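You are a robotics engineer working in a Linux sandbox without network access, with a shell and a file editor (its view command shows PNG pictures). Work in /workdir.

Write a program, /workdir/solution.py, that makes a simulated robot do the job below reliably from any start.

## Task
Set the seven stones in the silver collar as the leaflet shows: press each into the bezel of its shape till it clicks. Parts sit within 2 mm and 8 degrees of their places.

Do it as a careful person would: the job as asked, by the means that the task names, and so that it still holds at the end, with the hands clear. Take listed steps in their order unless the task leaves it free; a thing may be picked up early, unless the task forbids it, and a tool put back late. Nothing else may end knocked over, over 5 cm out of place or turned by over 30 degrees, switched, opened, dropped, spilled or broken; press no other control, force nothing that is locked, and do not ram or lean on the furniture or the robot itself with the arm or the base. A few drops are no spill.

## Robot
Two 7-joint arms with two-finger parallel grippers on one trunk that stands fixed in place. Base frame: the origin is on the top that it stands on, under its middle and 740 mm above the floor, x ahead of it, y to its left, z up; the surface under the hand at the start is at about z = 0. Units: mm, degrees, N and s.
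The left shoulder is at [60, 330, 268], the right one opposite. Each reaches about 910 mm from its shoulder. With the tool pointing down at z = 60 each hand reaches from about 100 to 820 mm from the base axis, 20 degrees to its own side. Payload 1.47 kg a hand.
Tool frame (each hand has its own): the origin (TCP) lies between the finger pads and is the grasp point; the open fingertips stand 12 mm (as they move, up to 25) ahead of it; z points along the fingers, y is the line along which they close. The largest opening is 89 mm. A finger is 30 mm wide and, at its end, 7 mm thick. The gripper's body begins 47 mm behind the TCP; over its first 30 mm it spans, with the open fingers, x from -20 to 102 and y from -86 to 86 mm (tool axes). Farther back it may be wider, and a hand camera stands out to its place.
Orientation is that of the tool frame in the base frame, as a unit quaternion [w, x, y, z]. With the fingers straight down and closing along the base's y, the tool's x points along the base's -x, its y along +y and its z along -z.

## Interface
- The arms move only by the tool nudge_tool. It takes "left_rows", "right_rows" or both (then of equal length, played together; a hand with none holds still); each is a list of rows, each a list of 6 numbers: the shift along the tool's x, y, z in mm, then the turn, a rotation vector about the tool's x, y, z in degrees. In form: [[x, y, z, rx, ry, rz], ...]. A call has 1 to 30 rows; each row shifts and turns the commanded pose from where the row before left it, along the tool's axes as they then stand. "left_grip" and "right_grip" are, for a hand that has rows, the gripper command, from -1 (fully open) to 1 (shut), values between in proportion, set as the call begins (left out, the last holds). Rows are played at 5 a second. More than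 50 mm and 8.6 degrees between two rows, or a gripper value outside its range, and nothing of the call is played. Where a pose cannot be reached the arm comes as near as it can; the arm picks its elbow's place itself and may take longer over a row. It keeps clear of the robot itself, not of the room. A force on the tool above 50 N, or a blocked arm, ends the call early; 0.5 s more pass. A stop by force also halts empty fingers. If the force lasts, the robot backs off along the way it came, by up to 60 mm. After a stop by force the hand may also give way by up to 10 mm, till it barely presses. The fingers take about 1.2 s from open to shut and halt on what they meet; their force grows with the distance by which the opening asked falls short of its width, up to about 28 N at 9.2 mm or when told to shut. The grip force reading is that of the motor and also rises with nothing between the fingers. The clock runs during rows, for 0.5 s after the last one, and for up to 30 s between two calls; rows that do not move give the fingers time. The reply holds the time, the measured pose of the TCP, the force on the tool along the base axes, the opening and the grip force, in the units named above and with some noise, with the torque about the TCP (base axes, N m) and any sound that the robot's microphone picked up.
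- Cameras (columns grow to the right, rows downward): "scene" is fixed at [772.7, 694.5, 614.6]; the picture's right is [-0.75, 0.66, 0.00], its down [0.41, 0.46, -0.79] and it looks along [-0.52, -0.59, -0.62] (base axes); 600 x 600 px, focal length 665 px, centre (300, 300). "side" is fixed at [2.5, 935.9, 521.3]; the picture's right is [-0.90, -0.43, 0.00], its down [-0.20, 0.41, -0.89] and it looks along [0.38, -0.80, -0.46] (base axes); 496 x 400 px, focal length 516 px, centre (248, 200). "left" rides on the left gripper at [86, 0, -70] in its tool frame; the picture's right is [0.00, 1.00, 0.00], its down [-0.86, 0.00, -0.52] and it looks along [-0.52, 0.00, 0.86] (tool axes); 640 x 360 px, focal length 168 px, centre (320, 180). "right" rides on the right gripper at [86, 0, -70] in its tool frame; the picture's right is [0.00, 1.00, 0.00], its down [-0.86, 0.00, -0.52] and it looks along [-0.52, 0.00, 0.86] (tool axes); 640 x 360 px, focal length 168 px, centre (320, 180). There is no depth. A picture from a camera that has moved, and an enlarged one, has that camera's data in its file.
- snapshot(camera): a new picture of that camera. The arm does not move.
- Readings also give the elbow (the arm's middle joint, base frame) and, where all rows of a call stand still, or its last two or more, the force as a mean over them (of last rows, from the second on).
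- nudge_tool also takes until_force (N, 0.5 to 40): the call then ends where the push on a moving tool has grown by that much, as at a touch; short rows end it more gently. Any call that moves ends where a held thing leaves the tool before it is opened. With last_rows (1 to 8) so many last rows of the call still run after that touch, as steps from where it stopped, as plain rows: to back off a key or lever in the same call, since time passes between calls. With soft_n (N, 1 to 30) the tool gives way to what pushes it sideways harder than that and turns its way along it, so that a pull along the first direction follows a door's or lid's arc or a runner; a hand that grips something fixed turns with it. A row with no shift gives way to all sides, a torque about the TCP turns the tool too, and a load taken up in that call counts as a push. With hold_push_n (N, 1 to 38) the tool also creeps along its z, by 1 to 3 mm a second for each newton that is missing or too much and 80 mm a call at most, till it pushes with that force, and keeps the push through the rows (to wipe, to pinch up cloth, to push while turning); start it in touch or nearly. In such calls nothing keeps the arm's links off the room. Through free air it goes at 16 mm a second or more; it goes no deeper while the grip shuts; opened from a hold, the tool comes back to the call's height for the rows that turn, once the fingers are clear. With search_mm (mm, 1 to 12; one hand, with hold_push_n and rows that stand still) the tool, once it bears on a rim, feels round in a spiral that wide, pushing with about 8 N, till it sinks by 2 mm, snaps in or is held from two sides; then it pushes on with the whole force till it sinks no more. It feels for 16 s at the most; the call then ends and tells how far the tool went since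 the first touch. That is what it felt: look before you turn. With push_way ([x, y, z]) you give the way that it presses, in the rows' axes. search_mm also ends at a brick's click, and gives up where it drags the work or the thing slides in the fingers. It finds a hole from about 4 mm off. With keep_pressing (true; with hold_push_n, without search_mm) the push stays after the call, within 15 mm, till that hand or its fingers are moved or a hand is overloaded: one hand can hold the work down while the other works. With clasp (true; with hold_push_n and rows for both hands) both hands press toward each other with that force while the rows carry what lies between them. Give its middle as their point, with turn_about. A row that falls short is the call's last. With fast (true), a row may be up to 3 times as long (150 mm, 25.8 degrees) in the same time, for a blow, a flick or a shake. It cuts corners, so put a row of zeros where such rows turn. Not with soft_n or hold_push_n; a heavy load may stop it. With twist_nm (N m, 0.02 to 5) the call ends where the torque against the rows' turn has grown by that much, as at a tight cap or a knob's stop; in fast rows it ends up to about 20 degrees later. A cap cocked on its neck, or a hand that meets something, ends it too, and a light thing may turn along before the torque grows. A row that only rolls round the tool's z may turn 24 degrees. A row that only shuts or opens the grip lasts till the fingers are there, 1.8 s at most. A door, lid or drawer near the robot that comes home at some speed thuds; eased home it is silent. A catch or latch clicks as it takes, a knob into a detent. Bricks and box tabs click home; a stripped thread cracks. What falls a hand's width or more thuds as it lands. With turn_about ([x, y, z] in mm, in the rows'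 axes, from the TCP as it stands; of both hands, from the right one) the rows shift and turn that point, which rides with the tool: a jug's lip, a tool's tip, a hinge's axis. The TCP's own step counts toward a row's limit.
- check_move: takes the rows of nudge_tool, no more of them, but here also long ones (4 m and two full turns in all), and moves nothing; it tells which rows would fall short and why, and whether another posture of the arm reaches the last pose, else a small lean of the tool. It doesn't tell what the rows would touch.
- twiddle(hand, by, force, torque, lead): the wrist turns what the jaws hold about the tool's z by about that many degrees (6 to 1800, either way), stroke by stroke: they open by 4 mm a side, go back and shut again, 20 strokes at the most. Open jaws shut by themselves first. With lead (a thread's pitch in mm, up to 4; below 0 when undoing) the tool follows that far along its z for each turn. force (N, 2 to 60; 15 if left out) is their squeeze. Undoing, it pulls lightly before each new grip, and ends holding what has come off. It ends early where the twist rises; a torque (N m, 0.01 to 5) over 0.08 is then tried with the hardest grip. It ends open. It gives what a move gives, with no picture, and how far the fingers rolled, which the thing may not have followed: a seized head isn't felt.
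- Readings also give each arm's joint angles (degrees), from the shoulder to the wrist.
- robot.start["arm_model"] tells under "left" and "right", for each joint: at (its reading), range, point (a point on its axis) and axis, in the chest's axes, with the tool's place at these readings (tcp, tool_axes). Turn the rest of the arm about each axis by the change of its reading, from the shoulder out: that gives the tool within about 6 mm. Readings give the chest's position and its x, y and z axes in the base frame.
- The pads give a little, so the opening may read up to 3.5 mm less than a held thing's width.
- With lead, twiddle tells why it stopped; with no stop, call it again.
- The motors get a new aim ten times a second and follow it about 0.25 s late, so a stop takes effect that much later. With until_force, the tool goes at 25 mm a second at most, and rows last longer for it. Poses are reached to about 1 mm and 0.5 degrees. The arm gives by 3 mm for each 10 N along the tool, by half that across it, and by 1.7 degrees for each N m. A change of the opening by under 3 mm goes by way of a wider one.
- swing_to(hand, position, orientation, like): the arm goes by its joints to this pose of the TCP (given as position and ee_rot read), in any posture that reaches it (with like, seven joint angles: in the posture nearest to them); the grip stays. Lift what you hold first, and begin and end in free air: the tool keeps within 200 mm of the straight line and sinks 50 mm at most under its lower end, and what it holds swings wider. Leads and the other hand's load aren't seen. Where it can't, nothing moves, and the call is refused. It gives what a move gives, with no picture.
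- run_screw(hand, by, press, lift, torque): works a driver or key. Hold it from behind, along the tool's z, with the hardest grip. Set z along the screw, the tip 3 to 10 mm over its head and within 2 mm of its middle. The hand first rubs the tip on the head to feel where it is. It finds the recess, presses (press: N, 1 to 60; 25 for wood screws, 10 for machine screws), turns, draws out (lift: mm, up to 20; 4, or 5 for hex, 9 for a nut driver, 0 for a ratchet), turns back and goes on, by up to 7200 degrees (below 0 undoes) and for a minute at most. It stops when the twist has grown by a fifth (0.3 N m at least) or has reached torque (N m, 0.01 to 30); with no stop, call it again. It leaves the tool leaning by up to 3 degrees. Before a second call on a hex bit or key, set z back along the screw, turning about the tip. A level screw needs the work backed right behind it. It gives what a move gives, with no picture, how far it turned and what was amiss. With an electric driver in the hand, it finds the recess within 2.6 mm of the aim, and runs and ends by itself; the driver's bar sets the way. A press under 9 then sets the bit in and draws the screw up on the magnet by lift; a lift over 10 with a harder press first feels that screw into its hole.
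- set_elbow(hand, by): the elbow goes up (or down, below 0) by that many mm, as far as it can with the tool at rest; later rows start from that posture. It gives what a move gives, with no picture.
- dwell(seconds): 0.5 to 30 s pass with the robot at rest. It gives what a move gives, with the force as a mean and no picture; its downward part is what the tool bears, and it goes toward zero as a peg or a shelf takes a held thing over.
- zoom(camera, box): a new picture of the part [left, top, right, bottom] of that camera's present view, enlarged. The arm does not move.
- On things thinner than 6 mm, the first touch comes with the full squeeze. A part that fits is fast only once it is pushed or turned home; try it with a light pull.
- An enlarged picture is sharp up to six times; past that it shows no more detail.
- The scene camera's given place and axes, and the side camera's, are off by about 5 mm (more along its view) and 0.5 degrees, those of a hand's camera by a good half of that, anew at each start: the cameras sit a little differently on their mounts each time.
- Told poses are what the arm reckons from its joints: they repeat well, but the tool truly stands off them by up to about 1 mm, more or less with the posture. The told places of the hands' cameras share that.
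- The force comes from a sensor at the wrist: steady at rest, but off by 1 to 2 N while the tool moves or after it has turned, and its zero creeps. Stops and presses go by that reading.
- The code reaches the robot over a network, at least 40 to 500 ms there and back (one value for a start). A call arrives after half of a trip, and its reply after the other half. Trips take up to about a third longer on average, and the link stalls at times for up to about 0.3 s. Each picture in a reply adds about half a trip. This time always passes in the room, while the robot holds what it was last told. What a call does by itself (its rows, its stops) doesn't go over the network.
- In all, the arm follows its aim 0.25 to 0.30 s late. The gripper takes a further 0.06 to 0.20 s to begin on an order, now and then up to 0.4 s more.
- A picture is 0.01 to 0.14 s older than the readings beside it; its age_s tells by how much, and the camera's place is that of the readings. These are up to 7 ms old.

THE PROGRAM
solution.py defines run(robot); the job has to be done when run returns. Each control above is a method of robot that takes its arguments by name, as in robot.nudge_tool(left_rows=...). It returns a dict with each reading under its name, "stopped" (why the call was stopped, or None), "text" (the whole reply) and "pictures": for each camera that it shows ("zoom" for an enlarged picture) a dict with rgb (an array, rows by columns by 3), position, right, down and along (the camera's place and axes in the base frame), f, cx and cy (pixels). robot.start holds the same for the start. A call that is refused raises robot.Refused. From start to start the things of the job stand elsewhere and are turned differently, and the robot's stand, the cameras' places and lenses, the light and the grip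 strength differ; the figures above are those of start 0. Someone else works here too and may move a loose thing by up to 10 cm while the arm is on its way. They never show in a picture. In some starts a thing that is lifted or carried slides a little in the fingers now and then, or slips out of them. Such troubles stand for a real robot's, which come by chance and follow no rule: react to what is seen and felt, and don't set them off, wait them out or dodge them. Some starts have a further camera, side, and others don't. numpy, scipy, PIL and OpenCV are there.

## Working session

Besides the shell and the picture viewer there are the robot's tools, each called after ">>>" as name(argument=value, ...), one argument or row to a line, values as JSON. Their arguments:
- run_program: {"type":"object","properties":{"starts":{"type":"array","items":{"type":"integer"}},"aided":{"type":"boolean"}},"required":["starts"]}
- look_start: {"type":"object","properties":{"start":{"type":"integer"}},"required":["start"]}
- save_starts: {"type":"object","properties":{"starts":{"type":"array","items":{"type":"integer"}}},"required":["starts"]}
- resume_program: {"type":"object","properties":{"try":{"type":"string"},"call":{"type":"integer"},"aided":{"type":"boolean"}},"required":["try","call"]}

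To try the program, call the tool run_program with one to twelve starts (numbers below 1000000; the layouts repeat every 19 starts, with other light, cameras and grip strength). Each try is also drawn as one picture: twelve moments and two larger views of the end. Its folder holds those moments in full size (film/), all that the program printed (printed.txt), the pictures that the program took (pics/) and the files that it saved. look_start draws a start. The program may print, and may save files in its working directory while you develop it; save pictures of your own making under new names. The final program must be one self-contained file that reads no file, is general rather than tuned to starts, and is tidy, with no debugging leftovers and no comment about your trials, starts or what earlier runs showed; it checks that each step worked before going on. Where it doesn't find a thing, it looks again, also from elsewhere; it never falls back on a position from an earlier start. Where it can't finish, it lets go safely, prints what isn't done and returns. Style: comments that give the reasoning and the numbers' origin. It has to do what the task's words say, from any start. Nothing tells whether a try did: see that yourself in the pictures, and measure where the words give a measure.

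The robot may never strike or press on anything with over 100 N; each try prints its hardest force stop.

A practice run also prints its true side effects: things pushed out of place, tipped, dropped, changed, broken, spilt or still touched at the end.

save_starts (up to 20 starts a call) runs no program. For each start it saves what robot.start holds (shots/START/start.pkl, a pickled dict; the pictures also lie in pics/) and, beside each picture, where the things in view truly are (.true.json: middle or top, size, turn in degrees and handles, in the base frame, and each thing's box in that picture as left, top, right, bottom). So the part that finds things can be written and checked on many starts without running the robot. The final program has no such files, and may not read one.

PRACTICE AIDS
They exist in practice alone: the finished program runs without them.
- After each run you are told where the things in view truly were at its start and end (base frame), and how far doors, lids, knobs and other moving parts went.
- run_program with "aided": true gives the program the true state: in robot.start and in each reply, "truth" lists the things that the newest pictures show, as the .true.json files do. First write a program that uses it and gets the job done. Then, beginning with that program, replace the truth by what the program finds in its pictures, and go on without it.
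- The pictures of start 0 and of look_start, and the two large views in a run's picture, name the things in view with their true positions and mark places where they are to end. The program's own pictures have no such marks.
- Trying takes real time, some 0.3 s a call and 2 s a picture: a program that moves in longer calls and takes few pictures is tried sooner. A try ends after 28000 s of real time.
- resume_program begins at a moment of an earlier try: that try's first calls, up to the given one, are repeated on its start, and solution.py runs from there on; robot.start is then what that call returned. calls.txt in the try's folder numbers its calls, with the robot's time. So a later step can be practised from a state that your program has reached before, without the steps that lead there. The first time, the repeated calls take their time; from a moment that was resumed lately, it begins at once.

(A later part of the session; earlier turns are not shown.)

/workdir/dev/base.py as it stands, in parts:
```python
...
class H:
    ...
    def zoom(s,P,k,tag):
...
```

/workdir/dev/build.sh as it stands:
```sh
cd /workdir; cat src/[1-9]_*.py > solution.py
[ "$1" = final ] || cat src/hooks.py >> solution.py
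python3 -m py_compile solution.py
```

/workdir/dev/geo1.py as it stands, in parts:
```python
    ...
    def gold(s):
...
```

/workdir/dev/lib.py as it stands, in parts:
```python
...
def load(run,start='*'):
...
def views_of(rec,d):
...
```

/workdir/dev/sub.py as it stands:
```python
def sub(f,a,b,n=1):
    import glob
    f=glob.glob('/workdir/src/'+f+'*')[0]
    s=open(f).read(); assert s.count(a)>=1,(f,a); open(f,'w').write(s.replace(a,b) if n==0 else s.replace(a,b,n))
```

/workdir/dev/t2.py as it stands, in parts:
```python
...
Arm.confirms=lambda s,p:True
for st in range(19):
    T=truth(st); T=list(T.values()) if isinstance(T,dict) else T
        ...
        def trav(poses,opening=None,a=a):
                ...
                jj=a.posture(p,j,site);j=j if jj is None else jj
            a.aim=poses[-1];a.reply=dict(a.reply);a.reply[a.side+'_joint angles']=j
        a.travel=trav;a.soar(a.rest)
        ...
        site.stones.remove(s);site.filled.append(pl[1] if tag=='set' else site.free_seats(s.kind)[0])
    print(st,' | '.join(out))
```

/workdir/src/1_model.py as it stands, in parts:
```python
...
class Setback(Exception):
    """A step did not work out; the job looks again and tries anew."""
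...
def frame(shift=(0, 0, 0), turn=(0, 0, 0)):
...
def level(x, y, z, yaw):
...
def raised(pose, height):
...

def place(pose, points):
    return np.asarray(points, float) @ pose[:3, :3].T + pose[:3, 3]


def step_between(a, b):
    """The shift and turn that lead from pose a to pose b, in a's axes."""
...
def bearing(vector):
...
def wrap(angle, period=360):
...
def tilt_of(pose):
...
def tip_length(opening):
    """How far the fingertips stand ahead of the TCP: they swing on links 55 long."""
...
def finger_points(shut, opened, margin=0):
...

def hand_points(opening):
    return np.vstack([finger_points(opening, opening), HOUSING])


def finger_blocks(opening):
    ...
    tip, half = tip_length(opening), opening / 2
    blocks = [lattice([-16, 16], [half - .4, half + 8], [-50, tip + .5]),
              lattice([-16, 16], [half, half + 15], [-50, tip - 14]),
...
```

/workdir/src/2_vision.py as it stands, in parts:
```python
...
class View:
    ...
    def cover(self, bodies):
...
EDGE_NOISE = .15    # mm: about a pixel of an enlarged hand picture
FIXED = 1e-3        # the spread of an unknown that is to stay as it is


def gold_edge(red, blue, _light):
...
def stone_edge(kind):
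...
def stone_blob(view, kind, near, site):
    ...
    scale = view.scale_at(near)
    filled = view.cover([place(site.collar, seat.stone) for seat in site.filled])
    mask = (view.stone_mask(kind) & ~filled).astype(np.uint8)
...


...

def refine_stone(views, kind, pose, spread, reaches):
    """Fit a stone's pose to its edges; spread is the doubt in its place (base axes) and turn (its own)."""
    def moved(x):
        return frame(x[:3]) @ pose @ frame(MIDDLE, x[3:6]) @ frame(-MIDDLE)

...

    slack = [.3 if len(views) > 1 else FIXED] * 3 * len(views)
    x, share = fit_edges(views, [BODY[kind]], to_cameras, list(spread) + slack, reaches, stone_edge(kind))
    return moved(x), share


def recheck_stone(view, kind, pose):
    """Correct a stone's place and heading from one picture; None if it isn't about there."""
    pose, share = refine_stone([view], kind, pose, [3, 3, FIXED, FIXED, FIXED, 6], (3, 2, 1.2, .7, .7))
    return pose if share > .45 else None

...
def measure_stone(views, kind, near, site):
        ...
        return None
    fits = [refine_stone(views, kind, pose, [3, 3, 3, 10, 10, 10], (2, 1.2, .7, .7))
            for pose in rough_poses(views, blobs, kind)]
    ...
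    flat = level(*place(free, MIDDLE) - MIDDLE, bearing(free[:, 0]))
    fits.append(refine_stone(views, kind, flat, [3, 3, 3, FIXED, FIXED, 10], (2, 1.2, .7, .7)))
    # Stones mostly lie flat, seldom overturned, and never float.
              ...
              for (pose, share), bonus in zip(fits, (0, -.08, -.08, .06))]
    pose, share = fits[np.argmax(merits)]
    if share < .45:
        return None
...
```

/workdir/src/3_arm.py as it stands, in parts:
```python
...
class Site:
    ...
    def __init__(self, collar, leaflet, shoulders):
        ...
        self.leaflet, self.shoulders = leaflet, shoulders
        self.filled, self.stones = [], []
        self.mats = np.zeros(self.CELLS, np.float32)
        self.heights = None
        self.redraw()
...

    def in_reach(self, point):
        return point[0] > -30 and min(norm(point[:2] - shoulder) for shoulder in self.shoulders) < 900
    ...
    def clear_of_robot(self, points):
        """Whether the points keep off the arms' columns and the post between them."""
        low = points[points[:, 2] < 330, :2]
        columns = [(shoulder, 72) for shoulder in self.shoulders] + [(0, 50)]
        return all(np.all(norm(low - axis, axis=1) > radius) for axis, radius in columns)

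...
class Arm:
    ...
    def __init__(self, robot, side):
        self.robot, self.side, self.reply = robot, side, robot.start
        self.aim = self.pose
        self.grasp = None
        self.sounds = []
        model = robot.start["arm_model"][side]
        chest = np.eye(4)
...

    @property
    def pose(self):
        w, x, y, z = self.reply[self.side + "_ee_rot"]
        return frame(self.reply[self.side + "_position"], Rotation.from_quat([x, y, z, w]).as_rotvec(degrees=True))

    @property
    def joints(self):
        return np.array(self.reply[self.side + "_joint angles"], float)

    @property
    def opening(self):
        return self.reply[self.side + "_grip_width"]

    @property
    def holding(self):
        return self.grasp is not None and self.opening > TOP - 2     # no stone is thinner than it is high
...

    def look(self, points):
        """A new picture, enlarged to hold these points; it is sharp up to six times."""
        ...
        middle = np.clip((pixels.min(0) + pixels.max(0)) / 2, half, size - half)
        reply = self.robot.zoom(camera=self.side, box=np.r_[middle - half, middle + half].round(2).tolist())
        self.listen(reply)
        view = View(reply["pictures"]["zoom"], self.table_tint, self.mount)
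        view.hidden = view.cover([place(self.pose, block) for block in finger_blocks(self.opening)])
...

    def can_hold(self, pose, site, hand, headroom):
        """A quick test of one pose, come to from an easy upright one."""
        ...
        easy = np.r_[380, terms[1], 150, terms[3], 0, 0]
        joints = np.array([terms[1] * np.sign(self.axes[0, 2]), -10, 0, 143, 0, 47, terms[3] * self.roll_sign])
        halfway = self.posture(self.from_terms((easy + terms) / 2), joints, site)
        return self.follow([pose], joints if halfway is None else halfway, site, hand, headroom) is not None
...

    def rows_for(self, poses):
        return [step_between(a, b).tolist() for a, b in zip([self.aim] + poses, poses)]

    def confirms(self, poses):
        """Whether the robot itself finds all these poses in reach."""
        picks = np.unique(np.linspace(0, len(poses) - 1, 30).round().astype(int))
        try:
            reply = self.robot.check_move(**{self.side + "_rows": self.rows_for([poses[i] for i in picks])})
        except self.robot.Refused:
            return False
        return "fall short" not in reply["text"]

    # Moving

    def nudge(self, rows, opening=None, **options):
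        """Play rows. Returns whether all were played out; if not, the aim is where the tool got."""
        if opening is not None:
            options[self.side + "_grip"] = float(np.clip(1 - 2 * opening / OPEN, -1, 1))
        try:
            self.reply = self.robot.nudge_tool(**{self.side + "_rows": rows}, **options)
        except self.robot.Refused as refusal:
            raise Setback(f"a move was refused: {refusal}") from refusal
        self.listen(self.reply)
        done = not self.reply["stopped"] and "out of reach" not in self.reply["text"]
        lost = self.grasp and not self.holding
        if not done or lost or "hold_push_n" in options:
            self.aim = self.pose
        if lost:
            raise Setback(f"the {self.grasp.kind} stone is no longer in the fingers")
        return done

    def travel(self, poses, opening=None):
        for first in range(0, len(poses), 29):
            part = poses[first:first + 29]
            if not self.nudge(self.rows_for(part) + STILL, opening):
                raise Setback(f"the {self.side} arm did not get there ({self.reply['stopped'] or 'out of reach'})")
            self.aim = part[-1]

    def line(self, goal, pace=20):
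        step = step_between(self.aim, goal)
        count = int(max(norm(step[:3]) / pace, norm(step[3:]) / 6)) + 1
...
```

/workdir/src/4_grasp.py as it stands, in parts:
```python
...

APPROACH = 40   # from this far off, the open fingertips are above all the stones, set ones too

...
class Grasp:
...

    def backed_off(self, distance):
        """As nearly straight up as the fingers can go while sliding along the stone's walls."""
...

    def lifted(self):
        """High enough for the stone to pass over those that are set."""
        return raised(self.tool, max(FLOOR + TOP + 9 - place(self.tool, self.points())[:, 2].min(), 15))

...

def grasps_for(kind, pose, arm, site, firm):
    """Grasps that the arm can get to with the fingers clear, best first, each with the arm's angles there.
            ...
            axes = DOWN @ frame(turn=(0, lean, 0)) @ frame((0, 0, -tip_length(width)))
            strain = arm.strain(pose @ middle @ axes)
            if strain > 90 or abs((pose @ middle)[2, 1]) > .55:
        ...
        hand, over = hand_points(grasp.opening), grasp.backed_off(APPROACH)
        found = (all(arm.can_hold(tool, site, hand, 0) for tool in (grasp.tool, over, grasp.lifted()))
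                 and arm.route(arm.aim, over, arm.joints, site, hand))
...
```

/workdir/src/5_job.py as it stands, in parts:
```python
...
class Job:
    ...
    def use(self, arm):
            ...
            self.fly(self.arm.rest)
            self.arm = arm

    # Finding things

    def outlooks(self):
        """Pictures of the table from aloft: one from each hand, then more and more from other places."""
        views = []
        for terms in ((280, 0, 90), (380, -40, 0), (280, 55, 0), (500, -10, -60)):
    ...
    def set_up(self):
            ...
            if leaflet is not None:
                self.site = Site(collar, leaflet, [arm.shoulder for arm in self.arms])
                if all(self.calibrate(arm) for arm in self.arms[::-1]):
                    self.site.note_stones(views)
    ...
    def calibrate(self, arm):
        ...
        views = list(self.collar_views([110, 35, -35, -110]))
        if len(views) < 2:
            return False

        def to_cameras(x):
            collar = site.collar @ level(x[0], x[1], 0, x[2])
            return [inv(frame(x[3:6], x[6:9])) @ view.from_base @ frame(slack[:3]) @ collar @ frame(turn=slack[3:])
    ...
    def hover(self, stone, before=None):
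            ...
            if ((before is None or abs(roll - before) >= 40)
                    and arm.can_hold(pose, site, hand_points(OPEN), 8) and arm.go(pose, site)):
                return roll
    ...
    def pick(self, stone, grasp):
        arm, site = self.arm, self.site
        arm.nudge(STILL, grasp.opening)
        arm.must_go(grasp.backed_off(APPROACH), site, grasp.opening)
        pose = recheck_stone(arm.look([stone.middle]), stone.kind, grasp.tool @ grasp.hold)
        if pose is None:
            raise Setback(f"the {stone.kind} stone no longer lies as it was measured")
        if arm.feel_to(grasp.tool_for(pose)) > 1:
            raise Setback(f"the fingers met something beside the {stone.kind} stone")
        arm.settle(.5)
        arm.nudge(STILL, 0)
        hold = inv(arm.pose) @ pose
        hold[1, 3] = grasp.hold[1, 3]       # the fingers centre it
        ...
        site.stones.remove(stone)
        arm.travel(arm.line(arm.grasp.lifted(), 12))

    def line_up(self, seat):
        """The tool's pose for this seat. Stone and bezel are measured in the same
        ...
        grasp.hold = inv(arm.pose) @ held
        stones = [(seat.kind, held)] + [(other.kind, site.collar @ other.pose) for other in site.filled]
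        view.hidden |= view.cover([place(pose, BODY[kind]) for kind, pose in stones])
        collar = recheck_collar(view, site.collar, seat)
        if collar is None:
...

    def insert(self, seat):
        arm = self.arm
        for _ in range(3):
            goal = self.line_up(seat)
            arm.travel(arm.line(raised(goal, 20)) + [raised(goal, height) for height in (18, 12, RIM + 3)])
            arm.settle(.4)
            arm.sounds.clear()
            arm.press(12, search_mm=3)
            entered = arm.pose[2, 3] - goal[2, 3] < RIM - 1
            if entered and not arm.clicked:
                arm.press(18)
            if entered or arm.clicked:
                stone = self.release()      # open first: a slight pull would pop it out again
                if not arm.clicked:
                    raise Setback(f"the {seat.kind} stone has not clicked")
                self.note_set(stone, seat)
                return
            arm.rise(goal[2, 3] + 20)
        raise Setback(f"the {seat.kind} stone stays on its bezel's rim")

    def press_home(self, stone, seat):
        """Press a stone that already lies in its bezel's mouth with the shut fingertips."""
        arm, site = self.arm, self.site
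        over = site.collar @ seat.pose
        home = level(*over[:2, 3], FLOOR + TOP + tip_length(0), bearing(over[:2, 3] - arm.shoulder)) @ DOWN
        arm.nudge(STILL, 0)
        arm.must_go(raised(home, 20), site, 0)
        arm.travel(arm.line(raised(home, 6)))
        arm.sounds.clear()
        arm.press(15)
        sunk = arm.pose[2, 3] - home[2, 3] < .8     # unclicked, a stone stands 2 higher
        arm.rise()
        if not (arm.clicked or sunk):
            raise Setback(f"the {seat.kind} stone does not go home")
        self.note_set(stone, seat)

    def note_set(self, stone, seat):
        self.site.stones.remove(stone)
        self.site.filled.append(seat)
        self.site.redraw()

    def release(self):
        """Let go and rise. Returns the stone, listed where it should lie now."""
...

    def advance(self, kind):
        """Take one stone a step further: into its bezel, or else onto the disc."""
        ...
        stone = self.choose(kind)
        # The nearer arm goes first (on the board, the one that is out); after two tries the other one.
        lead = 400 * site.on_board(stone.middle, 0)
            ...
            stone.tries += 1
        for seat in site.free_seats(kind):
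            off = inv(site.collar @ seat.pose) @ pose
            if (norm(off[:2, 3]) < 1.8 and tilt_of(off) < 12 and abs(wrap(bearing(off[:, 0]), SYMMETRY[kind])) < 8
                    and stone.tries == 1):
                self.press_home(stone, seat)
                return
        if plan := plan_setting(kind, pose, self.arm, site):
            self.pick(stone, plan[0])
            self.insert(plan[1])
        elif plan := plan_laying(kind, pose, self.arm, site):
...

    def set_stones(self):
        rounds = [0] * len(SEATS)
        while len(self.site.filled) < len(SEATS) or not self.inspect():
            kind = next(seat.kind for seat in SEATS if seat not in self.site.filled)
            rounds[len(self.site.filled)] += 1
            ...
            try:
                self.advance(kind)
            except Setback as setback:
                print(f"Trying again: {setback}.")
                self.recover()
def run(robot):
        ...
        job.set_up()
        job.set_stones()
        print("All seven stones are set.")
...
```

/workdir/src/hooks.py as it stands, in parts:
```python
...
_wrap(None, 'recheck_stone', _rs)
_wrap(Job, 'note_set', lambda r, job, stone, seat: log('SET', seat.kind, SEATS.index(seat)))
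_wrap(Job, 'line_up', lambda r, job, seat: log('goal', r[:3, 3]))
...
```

```bash
cd /workdir && cp -r src dev/src_007 && cd dev && cat > e.py <<'E'
from sub import sub
import re
# ---- model
sub('1','[half - .4, half + 8]','[half - 1.2, half + 8]')
# ---- vision
sub('2','''def refine_stone(views, kind, pose, spread, reaches):
    """Fit a stone's pose to its edges; spread is the doubt in its place (base axes) and turn (its own)."""
''','''def refine_stone(views, kind, pose, spread, reaches, body=None):
    """Fit a stone's pose to its edges; spread is the doubt in its place (base axes) and tilt (its own)."""
''')
sub('2','''    slack = [.3 if len(views) > 1 else FIXED] * 3 * len(views)
    x, share = fit_edges(views, [BODY[kind]], to_cameras, list(spread) + slack, reaches, stone_edge(kind))
''','''    spread = spread + [FIXED if kind == "round" else 8] + [.3 if len(views) > 1 else FIXED] * 3 * len(views)
    x, share = fit_edges(views, [BODY[kind] if body is None else body], to_cameras, spread, reaches, stone_edge(kind))
''')
sub('2','[3, 3, FIXED, FIXED, FIXED, 6]','SLIDING')
sub('2','[3, 3, 3, 10, 10, 10]','[3, 3, 3, 10, 10]')
sub('2','[3, 3, 3, FIXED, FIXED, 10]','[3, 3, 3, FIXED, FIXED]')
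sub('2','''is to stay as it is
''','''is to stay as it is
SLIDING = [3, 3, FIXED, FIXED, FIXED]
''')
sub('2','''    pose, share = fits[np.argmax(merits)]
''','''    for seat in site.free_seats(kind):
        if norm(place(site.collar @ seat.pose, MIDDLE) - near) < 14:
            # In its bezel a stone's foot is hidden; a round one merges with the gold.
            shown = (np.vstack([BODY[kind], place(inv(seat.pose), seat.wall)]) if kind == "round"
                     else np.maximum(BODY[kind], [-np.inf, -np.inf, RIM]))
            fits.append(refine_stone(views, kind, site.collar @ seat.pose, SLIDING, (5, 3, 2, 1.2, .7, .7), shown))
            merits.append(fits[-1][1] + .1)
    pose, share = fits[np.argmax(merits)]
''')
# ---- arm
sub('3','''        self.filled, self.stones = [], []
''','''        self.filled, self.stones = [], []
        self.misses = []        # the tool's poses in grasps that failed
''')
sub('3','''        columns = [(shoulder, 72) for shoulder in self.shoulders] + [(0, 50)]
        return all(np.all(norm(low - axis, axis=1) > radius) for axis, radius in columns)''','''        girth = np.interp(low[:, 2], [15, 50], [72, 88])    # as near as the robot itself lets the hand come
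        columns = [(shoulder, girth) for shoulder in self.shoulders] + [(0, 50)]
        return all(np.all(norm(low[:, :2] - axis, axis=1) > radius) for axis, radius in columns)''')
sub('3','points[points[:, 2] < 330, :2]','points[points[:, 2] < 330]')
sub('3','''        self.aim = self.pose
        self.grasp = None
        self.sounds = []
''','''        self.grasp = None
        self.snaps = self.pops = 0      # a stone snaps into its bezel, and pops if it comes out again
''')
s=open('../src/3_arm.py').read()
a=s.index('    @property\n    def clicked');b=s.index('    def look(')
s=s[:a]+'''    @property
    def clicked(self):
        return self.snaps > self.pops

    def call(self, control, **arguments):
        try:
            reply = getattr(self.robot, control)(**arguments)
        except self.robot.Refused as refusal:
            raise Setback(f"the robot refused: {refusal}") from refusal
        heard = str(reply.get("heard", ""))
        self.snaps += heard.count("snap") + heard.count("click")
        self.pops += heard.count("pop")
        return reply

'''+s[b:]
s=s.replace('''self.robot.zoom(camera=self.side, box=np.r_[middle - half, middle + half].round(2).tolist())
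        self.listen(reply)
''','''self.call("zoom", camera=self.side, box=np.r_[middle - half, middle + half].round(2).tolist())
''')
a=s.index('    def rows_for(')
s=s[:a]+'''    def rows_for(self, poses):
        """Rows count from the measured pose, so that the arm's steady lag of about 1 drops out of short moves."""
        return [step_between(a, b).tolist() for a, b in zip([self.pose] + poses, poses)]

    def confirms(self, poses):
        """Whether the robot itself finds all these poses in reach."""
        picks = np.unique(np.linspace(0, len(poses) - 1, 30).round().astype(int))
        with suppress(Setback):
            reply = self.call("check_move", **{self.side + "_rows": self.rows_for([poses[i] for i in picks])})
            return "fall short" not in reply["text"]
        return False

    # Moving

    def nudge(self, rows, opening=None, **options):
        """Play rows. Returns whether they were played to the end."""
        if opening is not None:
            options[self.side + "_grip"] = float(np.clip(1 - 2 * opening / OPEN, -1, 1))
        self.reply = self.call("nudge_tool", **{self.side + "_rows": rows}, **options)
        if self.grasp and not self.holding:
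            raise Setback(f"the {self.grasp.kind} stone is no longer in the fingers")
        return not self.reply["stopped"]

    def distance_to(self, pose):
        return norm(self.pose[:3, 3] - pose[:3, 3])

    def travel(self, poses, opening=None):
        for first in range(0, len(poses), 29):
            part = poses[first:first + 29]
            if not self.nudge(self.rows_for(part) + STILL, opening) or self.distance_to(part[-1]) > 10:
                raise Setback(f"the {self.side} arm did not get there ({self.reply['stopped'] or 'out of reach'})")

    def line(self, goal, pace=20):
        step = step_between(self.pose, goal)
        count = int(max(norm(step[:3]) / pace, norm(step[3:]) / 6)) + 1
        return [self.pose @ frame(step[:3] * i / count, step[3:] * i / count) for i in range(1, count + 1)]

    def feel_to(self, goal):
        """Go slowly, ending at a touch (5 N is clear of the sensor's noise). Returns whether it got about there."""
        return self.nudge(self.rows_for(self.line(goal, 3.5)) + STILL, until_force=5) or self.distance_to(goal) < 2

    def press(self, force, **options):
        self.nudge(STILL * 8, hold_push_n=force, **options)

    def let_go(self):
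        """Open just enough to be free of the stone: there may be other stones close by."""
        self.grasp = None
        self.nudge(STILL, self.opening + RELEASE)

    def rise(self, z=80):
        if self.pose[2, 3] < z - 3:
            self.travel(self.line(withdrawn(self.pose, z - self.pose[2, 3])))

    def soar(self, goal):
        """Go to a pose aloft while the table is still unknown: straight up first."""
        start = self.to_terms(self.pose)
        start[3] = self.roll_sign * self.joints[6] + wrap(start[3] - self.roll_sign * self.joints[6])
        above = np.r_[start[:2], max(start[2], 360), start[3:]]
        self.travel(self.stretch([start, above, self.to_terms(goal)]), OPEN)

    def untwist(self):
        """Take the easy posture again; only for a hand that is aloft."""
        self.reply = self.call("swing_to", hand=self.side, position=self.reply[self.side + "_position"],
                               orientation=self.reply[self.side + "_ee_rot"],
                               like=self.easy_joints(self.to_terms(self.pose)).tolist())

    def go(self, goal, site, opening=OPEN):
        """Go there by a clear path. Returns False, without moving, if there is none."""
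        hand = self.grasp.points() if self.grasp else hand_points(opening)
        found = self.route(self.pose, goal, self.joints, site, hand)
        if found is None or not self.confirms(found[0]):
            return False
        self.travel(found[0], None if self.grasp else opening)
        return True

    def must_go(self, goal, site, opening=OPEN):
        if not self.go(goal, site, opening):
            raise Setback(f"the {self.side} arm finds no clear path")
'''
s=s.replace('''        joints = np.array([terms[1] * np.sign(self.axes[0, 2]), -10, 0, 143, 0, 47, terms[3] * self.roll_sign])
''','''        joints = self.easy_joints(terms)
''')
s=s.replace('''    def can_hold(''','''    def easy_joints(self, terms):
        """The angles at this swing and roll with the elbow up and the hand upright at mid reach."""
        return np.array([terms[1] * np.sign(self.axes[0, 2]), -10, 0, 143, 0, 47, terms[3] * self.roll_sign])

    def can_hold(''')
open('../src/3_arm.py','w').write(s)
sub('1','''def place(pose''','''def withdrawn(tool, height):
    """A tool's pose, drawn back along its fingers till it is that much higher."""
    return tool @ frame((0, 0, height / tool[2, 2]))


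def place(pose''')
sub('1','''def hand_points(opening):
    return np.vstack([finger_points(opening, opening), HOUSING])''','''def hand_points(*openings):
    return np.vstack([finger_points(opening, opening) for opening in openings] + [HOUSING])''')
# ---- grasp
s=open('../src/4_grasp.py').read()
a=s.index('    def backed_off');b=s.index('    def lifted')
s=s[:a]+s[b:]
s=s.replace('return raised(self.tool, max(','return withdrawn(self.tool, max(')
a=s.index('            strain = arm.strain(pose @ middle @ axes)');b=s.index('        found = (all(')
s=s[:a]+'''            rough = pose @ middle @ axes
            strain = arm.strain(rough)
            if strain > 90 or abs(rough[2, 1]) > .55:
                continue
            strain += 40 * sum(alike(rough, miss) for miss in site.misses)
            # At a depth of 0.9 the fingertips are 4.6 over the stone's base, 1 clear of a rim.
            for aside, depth in product((0, 5, -5, 10, -10), (.9, .2) if firm else (3.8, 2.6, 1.4, .3)):
                tool = axes @ frame((aside, 0, depth))
                held = bite(inv(tool), width, stagger)
                cost = strain + stagger + 1.5 * abs(aside) - 8 * min(held, 6) + .1 * abs(lean)
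                if held > 1.9:      # room inside and outside the open fingers is welcome, but not a must
                    options += [(cost - 3 * play - 5 * margin, (number, lean), margin,
                                 Grasp(kind, pose @ middle @ tool, inv(middle @ tool), width, width + play))
                                for play, margin in ((10, 4.5), (10, 1.2), (5, 1.2))]
    ruled_out = set()
    for _, attitude, margin, grasp in sorted(options, key=lambda option: option[0]):
        fingers = finger_points(grasp.width, grasp.opening, margin)
        if attitude in ruled_out or site.headroom(place(grasp.tool, fingers)) < .8:
            continue
        hand, over = hand_points(grasp.opening), withdrawn(grasp.tool, APPROACH)
'''+s[b:]
s=s.replace('arm.aim','arm.pose').replace('# from this far off,','# this much higher,')
s=s.replace('''def grasps_for(''','''def alike(a, b):
    """Whether two poses of the tool put the fingers in about the same places."""
    return norm(a[:3, 3] - b[:3, 3]) < 20 and abs(a[:3, 1] @ b[:3, 1]) > .9 and a[:3, 2] @ b[:3, 2] > .97


def grasps_for(''')
open('../src/4_grasp.py','w').write(s)
# ---- job
s=open('../src/5_job.py').read()
s=s.replace('arm.aim','arm.pose')
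s=s.replace('''                self.site = Site(collar, leaflet, [arm.shoulder for arm in self.arms])
''','''                self.site = self.site or Site(collar, leaflet, [arm.shoulder for arm in self.arms])
                self.site.collar, self.site.leaflet = collar, leaflet
''')
s=s.replace('''        if len(views) < 2:
            return False
''','''        if len(views) < 2:
            return False
        for view in views:
            view.hidden |= view.cover(site.set_stones())
''')
s=s.replace('hand_points(OPEN), 8)','hand_points(OPEN, 30), 8)')
s=s.replace('''        arm.nudge(STILL, grasp.opening)
        arm.must_go(grasp.backed_off(APPROACH), site, grasp.opening)
''','''        site.misses.append(grasp.tool)      # struck out again once the stone is up
        arm.nudge(STILL, grasp.opening)
        arm.must_go(withdrawn(grasp.tool, APPROACH), site, grasp.opening)
''')
s=s.replace('''        if arm.feel_to(grasp.tool_for(pose)) > 1:
''','''        if not all(arm.feel_to(withdrawn(grasp.tool_for(pose), height)) for height in (5, 0)):
''').replace('        arm.settle(.5)\n','')
s=s.replace('''        arm.travel(arm.line(arm.grasp.lifted(), 12))
''','''        arm.travel(arm.line(arm.grasp.lifted(), 12))
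        site.misses.pop()
''')
s=s.replace('''        stones = [(seat.kind, held)] + [(other.kind, site.collar @ other.pose) for other in site.filled]
        view.hidden |= view.cover([place(pose, BODY[kind]) for kind, pose in stones])
''','''        view.hidden |= view.cover([place(held, BODY[seat.kind])] + site.set_stones())
''')
a=s.index('    def insert(');b=s.index('    def release(')
s=s[:a]+'''    def insert(self, seat):
        """Put the held stone into its bezel's mouth, let go, and press it home."""
        arm = self.arm
        for _ in range(3):
            goal = self.line_up(seat)
            arm.travel(arm.line(raised(goal, 20)) + [raised(goal, height) for height in (16, 12, 9)])
            arm.snaps = arm.pops = 0
            arm.travel(arm.line(raised(goal, RIM + 1.5), 2))
            arm.press(PUSH)
            if arm.pose[2, 3] - goal[2, 3] > RIM / 2 and not arm.clicked:
                arm.press(PUSH + 3, search_mm=3)    # only when needed, as it drags the collar about
            if arm.pose[2, 3] - goal[2, 3] < RIM - 1 or arm.clicked:
                pose = arm.pose @ arm.grasp.hold
                self.press_home(self.release(), pose, seat)
                return
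            arm.rise(goal[2, 3] + 20)
        raise Setback(f"the {seat.kind} stone stays on its bezel's rim")

    def press_on(self, pose):
        """Press on the dome of a stone in a bezel with the shut fingertips."""
        arm = self.arm
        home = level(*pose[:2, 3], FLOOR + TOP + tip_length(0), bearing(arm.pose[:, 0])) @ DOWN
        arm.nudge(STILL, 0)
        arm.must_go(raised(home, 8), self.site, 0)
        arm.press(PUSH)
        if not arm.clicked:
            arm.press(2.5 * PUSH)
        arm.rise()

    def press_home(self, stone, pose, seat):
        """Pads that let go of a stone may pop it out again; shut fingertips only lift off."""
        arm, site = self.arm, self.site
        self.press_on(pose)
        for other in site.filled:
            if arm.pops and not arm.clicked:    # then it was another stone that popped
                self.press_on(site.collar @ other.pose)
        if not arm.clicked:
            raise Setback(f"the {seat.kind} stone has not clicked")
        site.stones.remove(stone)
        site.filled.append(seat)
        site.redraw()

'''+s[b:]
a=s.index('        # The nearer arm goes first');b=s.index('        if plan := plan_setting')
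s=s[:a]+'''        try:
            self.use(self.arm_for(stone))
            pose = self.study(stone)
        finally:
            stone.tries += 1
        for seat in site.free_seats(kind):
            off = inv(site.collar @ seat.pose) @ pose
            # Only inside a bezel can a stone lie flat and low this near to its middle.
            if norm(off[:2, 3]) < 8 and off[2, 3] < RIM / 2 and tilt_of(off) < 8 and stone.tries == 1:
                self.arm.snaps = self.arm.pops = 0
                self.press_home(stone, pose, seat)
                return
'''+s[b:]
s=s.replace('''    def advance(self, kind):''','''    def arm_for(self, stone):
        """The nearer arm (on the board, the one that is out); at every third try the other, if it gets there."""
        reach = {arm: norm(stone.middle[:2] - arm.shoulder) for arm in self.arms}
        lead = 400 * self.site.on_board(stone.middle, 0)
        first, other = sorted(self.arms, key=lambda arm: reach[arm] - lead * (arm is self.arm))
        return other if stone.tries % 3 == 2 and reach[first] > 200 and reach[other] < 750 else first

    def advance(self, kind):''')
s=s.replace('''            self.arm = arm

    # Finding''','''            self.arm = arm
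        if abs(arm.joints[2]) > 70:     # the upper arm winds up on long swings, and then runs into its stops
            self.fly(arm.rest)
            with suppress(Setback):
                arm.untwist()

    # Finding''')
s=s.replace('''            try:
                self.advance(kind)
''','''            try:
                if rounds[len(self.site.filled)] % 8 == 0:      # something else may have been moved
                    self.set_up()
                self.advance(kind)
''')
s=s.replace('def set_stones(self):','def set_all(self):').replace('job.set_stones()','job.set_all()')
open('../src/5_job.py','w').write(s)
sub('3','''    def in_reach(''','''    def set_stones(self):
        return [place(self.collar, seat.stone) for seat in self.filled]

    def in_reach(''')
sub('2','view.cover([place(site.collar, seat.stone) for seat in site.filled])','view.cover(site.set_stones())')
sub('hooks',"_wrap(Job, 'note_set', lambda r, job, stone, seat: log('SET', seat.kind, SEATS.index(seat)))","_wrap(Job, 'press_home', lambda r, job, stone, pose, seat: log('SET', seat.kind, SEATS.index(seat), job.arm.snaps, job.arm.pops))")
E
python3 e.py && grep -n "aim\b\|settle\|sounds\|backed_off" ../src/*.py; cat > t3.py <<'E'
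from lib import *
# t3.py run:start ... : re-run measure_stone offline on recorded views
for a in sys.argv[1:]:
    rec,data=load(*a.split(':'))
    for d in data:
        if 'near' not in d or not d['truth']: continue
        site=Site(d['collar'],d['leaflet'],[np.array([60,330]),np.array([60,-330])]);site.filled=[SEATS[i] for i in d['filled']];site.redraw()
        if not any(norm(place(site.collar@s.pose,MIDDLE)-d['near'])<40 for s in SEATS): continue
        r=measure_stone(views_of(rec,d),d['kind'],d['near'],site);t=d['truth']
        print(a,d['views'][-1][0],d['kind'],None if r is None else (place(r,[-5 if d['kind']=='teardrop' else 0,0,6.3])-t['centre'],round(tilt_of(r),1),round(r[2,3],1)),t['centre'],t['tilt'])
E
python3 t3.py 7:0 7:2 7:6; time python3 t2.py
```

```text
7:0 104 oval (array([ 0.81, -0.8 ,  1.39]), np.float64(4.6), np.float64(25.1)) [312.0, 214.0, 30.0] 0
7:0 118 oval (array([ 0.9 , -0.93,  0.3 ]), np.float64(0.0), np.float64(24.0)) [312.0, 214.0, 30.0] 0
7:0 226 square (array([ 0.84, -0.52,  0.3 ]), np.float64(0.0), np.float64(24.0)) [335.0, 107.0, 30.0] 0
7:0 254 square (array([ 0.25, -0.06,  0.3 ]), np.float64(0.0), np.float64(24.0)) [335.0, 107.0, 30.0] 0
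7:2 73 teardrop (array([-0.15, -0.34,  1.31]), np.float64(4.4), np.float64(25.0)) [246.0, 121.0, 30.0] 0
7:2 126 oval (array([-0.7 , -0.36,  0.3 ]), np.float64(0.0), np.float64(24.0)) [261.0, 76.0, 30.0] 0
7:2 149 oval (array([-0.05, -0.06,  0.3 ]), np.float64(0.0), np.float64(24.0)) [261.0, 76.0, 30.0] 0
7:6 151 oval (array([ 0.06, -0.1 ,  0.3 ]), np.float64(0.0), np.float64(24.0)) [315.0, 67.0, 30.0] 0
7:6 174 oval (array([ 1.08, -0.62,  0.3 ]), np.float64(0.0), np.float64(24.0)) [316.0, 69.0, 30.0] 0
7:6 194 oval (array([ 0.61,  0.5 , -0.7 ]), np.float64(0.0), np.float64(24.0)) [315.0, 68.0, 31.0] 0
7:6 321 round (array([0.9 , 0.71, 0.3 ]), np.float64(0.0), np.float64(24.0)) [364.0, -56.0, 30.0] 0
7:6 368 round (array([0.91, 0.93, 0.3 ]), np.float64(0.0), np.float64(24.0)) [364.0, -56.0, 30.0] 0
7:6 390 round None [346.0, -28.0, 34.0] 21
7:6 397 round (array([-0.18, -0.78, -0.5 ]), np.float64(0.0), np.float64(27.2)) [346.0, -28.0, 34.0] 21
Still running in the background as job /tmp/bash_jobs.1000/6e04387d8312 (pid 2647).
```

```bash
kill -- -$(cat /tmp/bash_jobs.1000/6e04387d8312/pid); cat /tmp/bash_jobs.1000/6e04387d8312/stderr | tail -5; cd /workdir/dev && python3 - <<'E'
s=open('t2.py').read()
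s=s.replace("a.aim=poses[-1];a.reply=dict(a.reply);","a.reply=dict(a.reply);a.reply[a.side+'_position']=poses[-1][:3,3];a.reply[a.side+'_ee_rot']=np.roll(Rotation.from_matrix(poses[-1][:3,:3]).as_quat(),1);")
s=s.replace("range(19)","map(int,sys.argv[1:]) if sys.argv[1:] else range(19)").replace("' | '.join(out))","' | '.join(out),flush=True)")
open('t2.py','w').write(s)
E
nproc; timeout 100 python3 -m cProfile -s cumtime t2.py 0 2 | head -30 | cut -c1-150
```

```text
2
0 te set l0 0.1s | ov set l0 0.1s | ov set l0 0.1s | sq LAY l40 1.9s | sq set l0 0.1s | ro LAY l10 2.2s | ro LAY l5 2.2s
2 te set l0 0.1s | ov LAY l25 2.2s | ov set l0 0.1s | sq LAY l30 2.0s | sq set l0 0.1s | ro LAY l35 2.3s | ro LAY l15 2.6s
         21811072 function calls (21795538 primitive calls) in 17.017 seconds

   Ordered by: cumulative time

   ncalls  tottime  percall  cumtime  percall filename:lineno(function)
    400/1    0.028    0.000   17.043   17.043 {built-in method builtins.exec}
        1    0.003    0.003   17.043   17.043 t2.py:1(<module>)
        7    0.126    0.018   14.575    2.082 <string>:1064(plan_laying)
       35    1.231    0.035   12.133    0.347 <string>:981(grasps_for)
    71450    0.816    0.000    4.973    0.000 <string>:969(bite)
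    28466    0.138    0.000    3.499    0.000 <string>:761(strain)
    28934    0.230    0.000    3.240    0.000 <string>:741(to_terms)
    71466    0.193    0.000    2.970    0.000 <string>:84(lattice)
        7    0.131    0.019    2.790    0.399 <string>:1041(spot_on_disc)
   272705    1.119    0.000    2.675    0.000 _linalg.py:557(inv)
    71466    0.365    0.000    2.272    0.000 _function_base_impl.py:5134(meshgrid)
   225486    0.522    0.000    2.036    0.000 <string>:27(frame)
    28934    0.224    0.000    1.658    0.000 <string>:57(turn_onto)
    71466    0.196    0.000    1.573    0.000 _stride_tricks_impl.py:481(broadcast_arrays)
    32034    0.406    0.000    1.337    0.000 numeric.py:1556(cross)
     1939    0.126    0.000    1.304    0.001 <string>:779(posture)
       57    0.003    0.000    1.270    0.022 __init__.py:1(<module>)
   214397    0.825    0.000    1.243    0.000 _stride_tricks_impl.py:340(_broadcast_to)
   230521    1.012    0.000    1.012    0.000 {Rodrigues}
   227401    0.543    0.000    0.942    0.000 _linalg.py:2623(norm)
       28    0.001    0.000    0.920    0.033 <string>:1179(hover)
    96102    0.224    0.000    0.831    0.000 numeric.py:1482(moveaxis)
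    53296    0.518    0.000    0.748    0.000 _index_tricks_impl.py:344(__getitem__)
```

```bash
cd /workdir/dev && timeout 200 python3 t2.py | grep -i 'no\|l[3-9][0-9]'; cd ..; bash dev/build.sh
```

```text
0 te set l0 0.1s | ov set l0 0.1s | ov set l0 0.1s | sq LAY l40 1.2s | sq set l0 0.1s | ro LAY l10 1.5s | ro LAY l5 1.5s
1 te LAY l10 1.3s | ov LAY l0 1.4s | ov set l0 0.1s | sq LAY l30 1.3s | sq LAY l25 1.5s | ro LAY l10 1.5s | ro set l0 0.1s
2 te set l0 0.1s | ov LAY l25 1.6s | ov set l0 0.1s | sq LAY l30 1.5s | sq set l0 0.1s | ro LAY l35 1.4s | ro LAY l15 1.5s
7 te set l0 0.1s | ov set l0 0.1s | ov LAY l25 1.4s | sq LAY l45 1.3s | sq set l0 0.1s | ro set l0 0.1s | ro set l0 0.1s
10 te set l0 0.1s | ov LAY l30 1.3s | ov set l0 0.1s | sq LAY l10 1.5s | sq LAY l5 1.4s | ro set l0 0.1s | ro set l0 0.1s
14 te LAY l5 1.2s | ov LAY l15 1.5s | ov set l0 0.1s | sq LAY l35 1.4s | sq LAY l10 1.4s | ro set l0 0.1s | ro LAY l5 1.5s
16 te set l0 0.1s | ov set l0 0.1s | ov set l0 0.1s | sq set l0 0.1s | sq set l0 0.1s | ro set l0 0.1s | ro LAY l30 1.4s
18 te set l0 0.2s | ov LAY l20 1.4s | ov set l0 0.1s | sq set l0 0.1s | sq LAY l25 1.3s | ro set l0 0.1s | ro LAY l30 1.4s
```

>>> run_program(
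  starts=[2,17,1,8],
  aided=true,
)

```text
start 2: the program ran to its end; ended at 118 s after 61 calls; force stops 0; side effects: collar drop0 is still touched; picture: runs/010_start2/film.png
truly, at the start (base frame, mm): teardrop stone middle [201.0, -63.0, 11.0], turned -12.0 degrees; oval stone middle [104.0, 192.0, 6.0], turned -17.0 degrees; oval stone middle [285.0, -149.0, 10.0], turned 52.0 degrees; square stone middle [153.0, 237.0, 6.0], turned -55.0 degrees; square stone middle [265.0, -96.0, 10.0], turned 33.0 degrees; round stone middle [157.0, 329.0, 6.0], turned 81.0 degrees; round stone middle [189.0, 169.0, 6.0], turned 112.0 degrees; silver collar middle [313.0, 120.0, 25.0], turned -90.0 degrees; leaflet middle [580.0, 189.0, 133.0], turned -90.0 degrees; beige stone mat middle [193.0, -120.0, 3.0], turned -58.0 degrees; beige stone mat middle [290.0, 355.0, 3.0], turned -90.0 degrees
truly, at the end (base frame, mm): teardrop stone middle [247.0, 120.0, 35.0], turned -88.0 degrees; oval stone middle [104.0, 192.0, 6.0], turned -17.0 degrees; oval stone middle [285.0, -149.0, 10.0], turned 52.0 degrees; square stone middle [153.0, 237.0, 6.0], turned -55.0 degrees; square stone middle [265.0, -96.0, 10.0], turned 33.0 degrees; round stone middle [157.0, 329.0, 6.0], turned 81.0 degrees; round stone middle [189.0, 169.0, 6.0], turned 112.0 degrees; silver collar middle [313.0, 120.0, 25.0], turned -90.0 degrees; beige stone mat middle [290.0, 355.0, 3.0], turned -90.0 degrees; beige stone mat middle [193.0, -120.0, 3.0], turned -58.0 degrees; leaflet middle [580.0, 189.0, 133.0], turned -90.0 degrees
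CRASH

start 17: the program ran to its end; ended at 16 s after 6 calls; force stops 0; side effects: none; picture: runs/010_start17/film.png
truly, at the start (base frame, mm): teardrop stone middle [190.0, 146.0, 6.0], turned -20.0 degrees; oval stone middle [729.0, -83.0, 6.0], turned 177.0 degrees; oval stone middle [346.0, 204.0, 6.0], turned -16.0 degrees; square stone middle [467.0, 131.0, 6.0], turned -64.0 degrees; square stone middle [227.0, -122.0, 9.0], turned 57.0 degrees; round stone middle [727.0, 168.0, 6.0], turned 173.0 degrees; round stone middle [800.0, -13.0, 11.0], turned -88.0 degrees; leaflet middle [614.0, -243.0, 133.0], turned -175.0 degrees; silver collar middle [520.0, -13.0, 25.0], turned 180.0 degrees; beige stone mat middle [291.0, -44.0, 3.0], turned -170.0 degrees
truly, at the end (base frame, mm): teardrop stone middle [190.0, 146.0, 6.0], turned -20.0 degrees; oval stone middle [729.0, -83.0, 6.0], turned 177.0 degrees; oval stone middle [346.0, 204.0, 6.0], turned -16.0 degrees; square stone middle [467.0, 131.0, 6.0], turned -64.0 degrees; square stone middle [227.0, -122.0, 9.0], turned 57.0 degrees; round stone middle [727.0, 168.0, 6.0], turned 173.0 degrees; round stone middle [800.0, -13.0, 11.0], turned -88.0 degrees; leaflet middle [614.0, -243.0, 133.0], turned -175.0 degrees; beige stone mat middle [291.0, -44.0, 3.0], turned -170.0 degrees
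Not done: the right arm did not get there (stopped in row 18 (right hand): the arm was blocked; the commanded pose is now the measured one). Not set: teardrop, oval, oval, square, square, round, round.

start 1: the program ran to its end; ended at 119 s after 78 calls; force stops 0; side effects: collar drop0 is still touched; picture: runs/010_start1/film.png
truly, at the start (base frame, mm): teardrop stone middle [237.0, -420.0, 6.0], turned -162.0 degrees; oval stone middle [343.0, 257.0, 6.0], turned -119.0 degrees; oval stone middle [403.0, -244.0, 6.0], turned 134.0 degrees; square stone middle [115.0, 240.0, 6.0], turned 159.0 degrees; square stone middle [56.0, -173.0, 6.0], turned 52.0 degrees; round stone middle [233.0, 219.0, 11.0], turned -56.0 degrees; round stone middle [315.0, 176.0, 9.0], turned 34.0 degrees; leaflet middle [494.0, 77.0, 133.0], turned -85.0 degrees; silver collar middle [263.0, -30.0, 25.0], turned -90.0 degrees; beige stone mat middle [240.0, -265.0, 3.0], turned -90.0 degrees
truly, at the end (base frame, mm): teardrop stone middle [195.0, -30.0, 35.0], turned -90.0 degrees; oval stone middle [343.0, 257.0, 6.0], turned -119.0 degrees; oval stone middle [403.0, -244.0, 6.0], turned 134.0 degrees; square stone middle [115.0, 240.0, 6.0], turned 159.0 degrees; square stone middle [56.0, -173.0, 6.0], turned 52.0 degrees; round stone middle [233.0, 219.0, 11.0], turned -56.0 degrees; round stone middle [315.0, 176.0, 9.0], turned 34.0 degrees; silver collar middle [263.0, -30.0, 25.0], turned -90.0 degrees; beige stone mat middle [240.0, -265.0, 3.0], turned -90.0 degrees; beige stone mat middle [240.0, 205.0, 3.0], turned -90.0 degrees; leaflet middle [494.0, 77.0, 133.0], turned -85.0 degrees
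CRASH

start 8: the program ran to its end; ended at 135 s after 76 calls; force stops 0; side effects: collar drop0 is still touched; picture: runs/010_start8/film.png
truly, at the start (base frame, mm): teardrop stone middle [254.0, 222.0, 6.0], turned 141.0 degrees; oval stone middle [335.0, 312.0, 11.0], turned -164.0 degrees; oval stone middle [456.0, -154.0, 6.0], turned 90.0 degrees; square stone middle [179.0, 163.0, 6.0], turned 74.0 degrees; square stone middle [381.0, -73.0, 6.0], turned 172.0 degrees; round stone middle [453.0, 310.0, 11.0], turned 137.0 degrees; round stone middle [437.0, 263.0, 11.0], turned 114.0 degrees; leaflet middle [592.0, -20.0, 133.0], turned -90.0 degrees; silver collar middle [363.0, 70.0, 25.0], turned -90.0 degrees; beige stone mat middle [340.0, -165.0, 3.0], turned -90.0 degrees; beige stone mat middle [383.0, 300.0, 3.0], turned -113.0 degrees
truly, at the end (base frame, mm): teardrop stone middle [298.0, 70.0, 36.0], turned -91.0 degrees; oval stone middle [335.0, 312.0, 11.0], turned -164.0 degrees; oval stone middle [456.0, -154.0, 6.0], turned 90.0 degrees; square stone middle [179.0, 163.0, 6.0], turned 74.0 degrees; square stone middle [381.0, -73.0, 6.0], turned 172.0 degrees; round stone middle [453.0, 310.0, 11.0], turned 137.0 degrees; round stone middle [437.0, 263.0, 11.0], turned 114.0 degrees; silver collar middle [363.0, 70.0, 25.0], turned -90.0 degrees; beige stone mat middle [340.0, -165.0, 3.0], turned -90.0 degrees; beige stone mat middle [383.0, 300.0, 3.0], turned -113.0 degrees; leaflet middle [592.0, -20.0, 133.0], turned -90.0 degrees
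CRASH
```

```bash
cd /workdir && tail -12 runs/010_start2/log.txt | cut -c1-200; dev/lg 10 2 48 61; dev/lg 10 17 0 10; grep -h swing runs/010*/log.txt | cut -c1-200
```

```text
  File "solution.py", line 1449, in w
    try: r = f(*a, **k)
             ~^^^^^^^^^
  File "solution.py", line 1355, in advance
    self.insert(plan[1])
    ~~~~~~~~~~~^^^^^^^^^
  File "solution.py", line 1262, in insert
    arm.press(PUSH)
              ^^^^
NameError: name 'PUSH' is not defined

[61 118s] end real 124 cpu 4
[48 94s] PLAN set right (hold [ 0. 0. -29.72 0. -0. 15. ] w 26.9 open 36.9 tooltilt 0, 0, roll, 0) cpu 0.0
[49 98s] . r 1 {right: 0.17} [197.5, -46.8, 80.0] F [0.2, -1.0, 0.5] w 37.7 q [43, -15, 22, 159, 10, 35, -46] 
[51 100s] . r 6 {right: 0.17} [201.1, -58.6, 74.9] F [0.6, -1.2, 0.7] w 37.7 q [37, -16, 28, 161, 14, 34, -11] 
[52 100s] RECHECK ((-0.4), ([ 0.03, 0.12, -0. ]), teardrop [200.03 -63.74 11.3 ] yaw 77.6 tilt 0.0 | err [-0.97 -0.74 0.3 ] dyaw -0.4 truetilt 0) 0.92
[53 104s] . r 12 {until_force: 5} [201.1, -58.4, 39.7] F [-0.1, -0.2, 0.0] w 37.7 q [35, -8, 30, 162, 9, 25, -7] 
[54 106s] . r 3 {until_force: 5} [200.6, -59.5, 35.0] F [0.3, 0.2, 0.0] w 37.7 q [35, -7, 30, 162, 9, 24, -6] 
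[55 108s] . r 1 {right: 1.0} [201.2, -59.0, 35.0] F [-0.1, 0.2, 0.1] w 26.7 q [34, -7, 30, 162, 9, 24, -6] 
[56 110s] . r 5 [200.8, -59.6, 75.5] F [0.2, 0.4, -0.5] w 26.7 q [37, -17, 28, 161, 14, 34, -10] 
[58 113s] . r 11 [226.4, 126.8, 75.7] F [0.3, -0.3, -0.1] w 26.7 q [41, 18, 30, 124, -14, 40, 95] 
[59 113s] RECHECK ((-1.5), ([ 0.6 , 0.79, -0. ]), teardrop [221.96 126.1 51.98] yaw -0.9 tilt 0.2 | err [-1.04 0.1 -0.02] dyaw -1.9 truetilt 0) 0.89
[59 113s] gold [-0.61 -0.35 -0.51] 0.94
[59 113s] gold [-0.61 -0.35 -0.51] 0.94
[59 113s] goal [249.92 120.53 54. ]
[60 116s] . r 6 [249.7, 121.1, 63.1] F [0.2, -0.1, 0.1] w 26.7 q [39, 20, 28, 123, -15, 40, 92] 
[61 118s] . r 4 [250.7, 119.7, 59.4] F [0.4, 0.1, -0.4] w 26.7 q [39, 20, 28, 124, -15, 38, 92] 
[61 118s] CRASH Traceback (most recent call last):
[61 118s] end real 124 cpu 4
[1 7s] . l 30 {left: -1.0} [349.4, 303.5, 410.0] F [-1.1, 2.1, 1.5] w 88.7 q [10, -33, -3, 117, -2, 96, 50] 
[2 9s] . l 7 {left: -1.0} [340.6, 329.1, 419.9] F [-0.7, 1.1, 1.0] w 88.7 q [-2, -35, 2, 116, 1, 98, 89] 
[4 11s] . l 6 {left: -1.0} [313.2, 448.9, 420.0] F [-0.9, 1.0, 1.1] w 88.7 q [-13, -35, -7, 116, -4, 99, 95] 
[5 15s] . r 30 {right: -1.0} [402.4, -243.5, 383.5] F [-3.5, -0.5, -1.4] w 88.7 q [53, -27, -28, 114, -13, 91, -41] {stopp: the arm was blocked; the commanded pose is now t, the r: , harde: 41 N, stops: 1}
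[6 16s] . r 25 {right: -1.0} [401.6, -249.4, 384.1] F [-4.0, -0.3, -1.1] w 88.7 q [51, -27, -27, 113, -13, 92, -35] {stopp: the arm was blocked (forearm on something outsid, the r: , harde: 42 N, stops: 2}
[6 16s] end real 18 cpu 0
[40 85s]    . swing r 0  [313.4, -448.9, 420.0] F [0.4, -1.1, 0.0] w 88.8 q [-26, -35, 1, 116, 0, 98, 90] 
```

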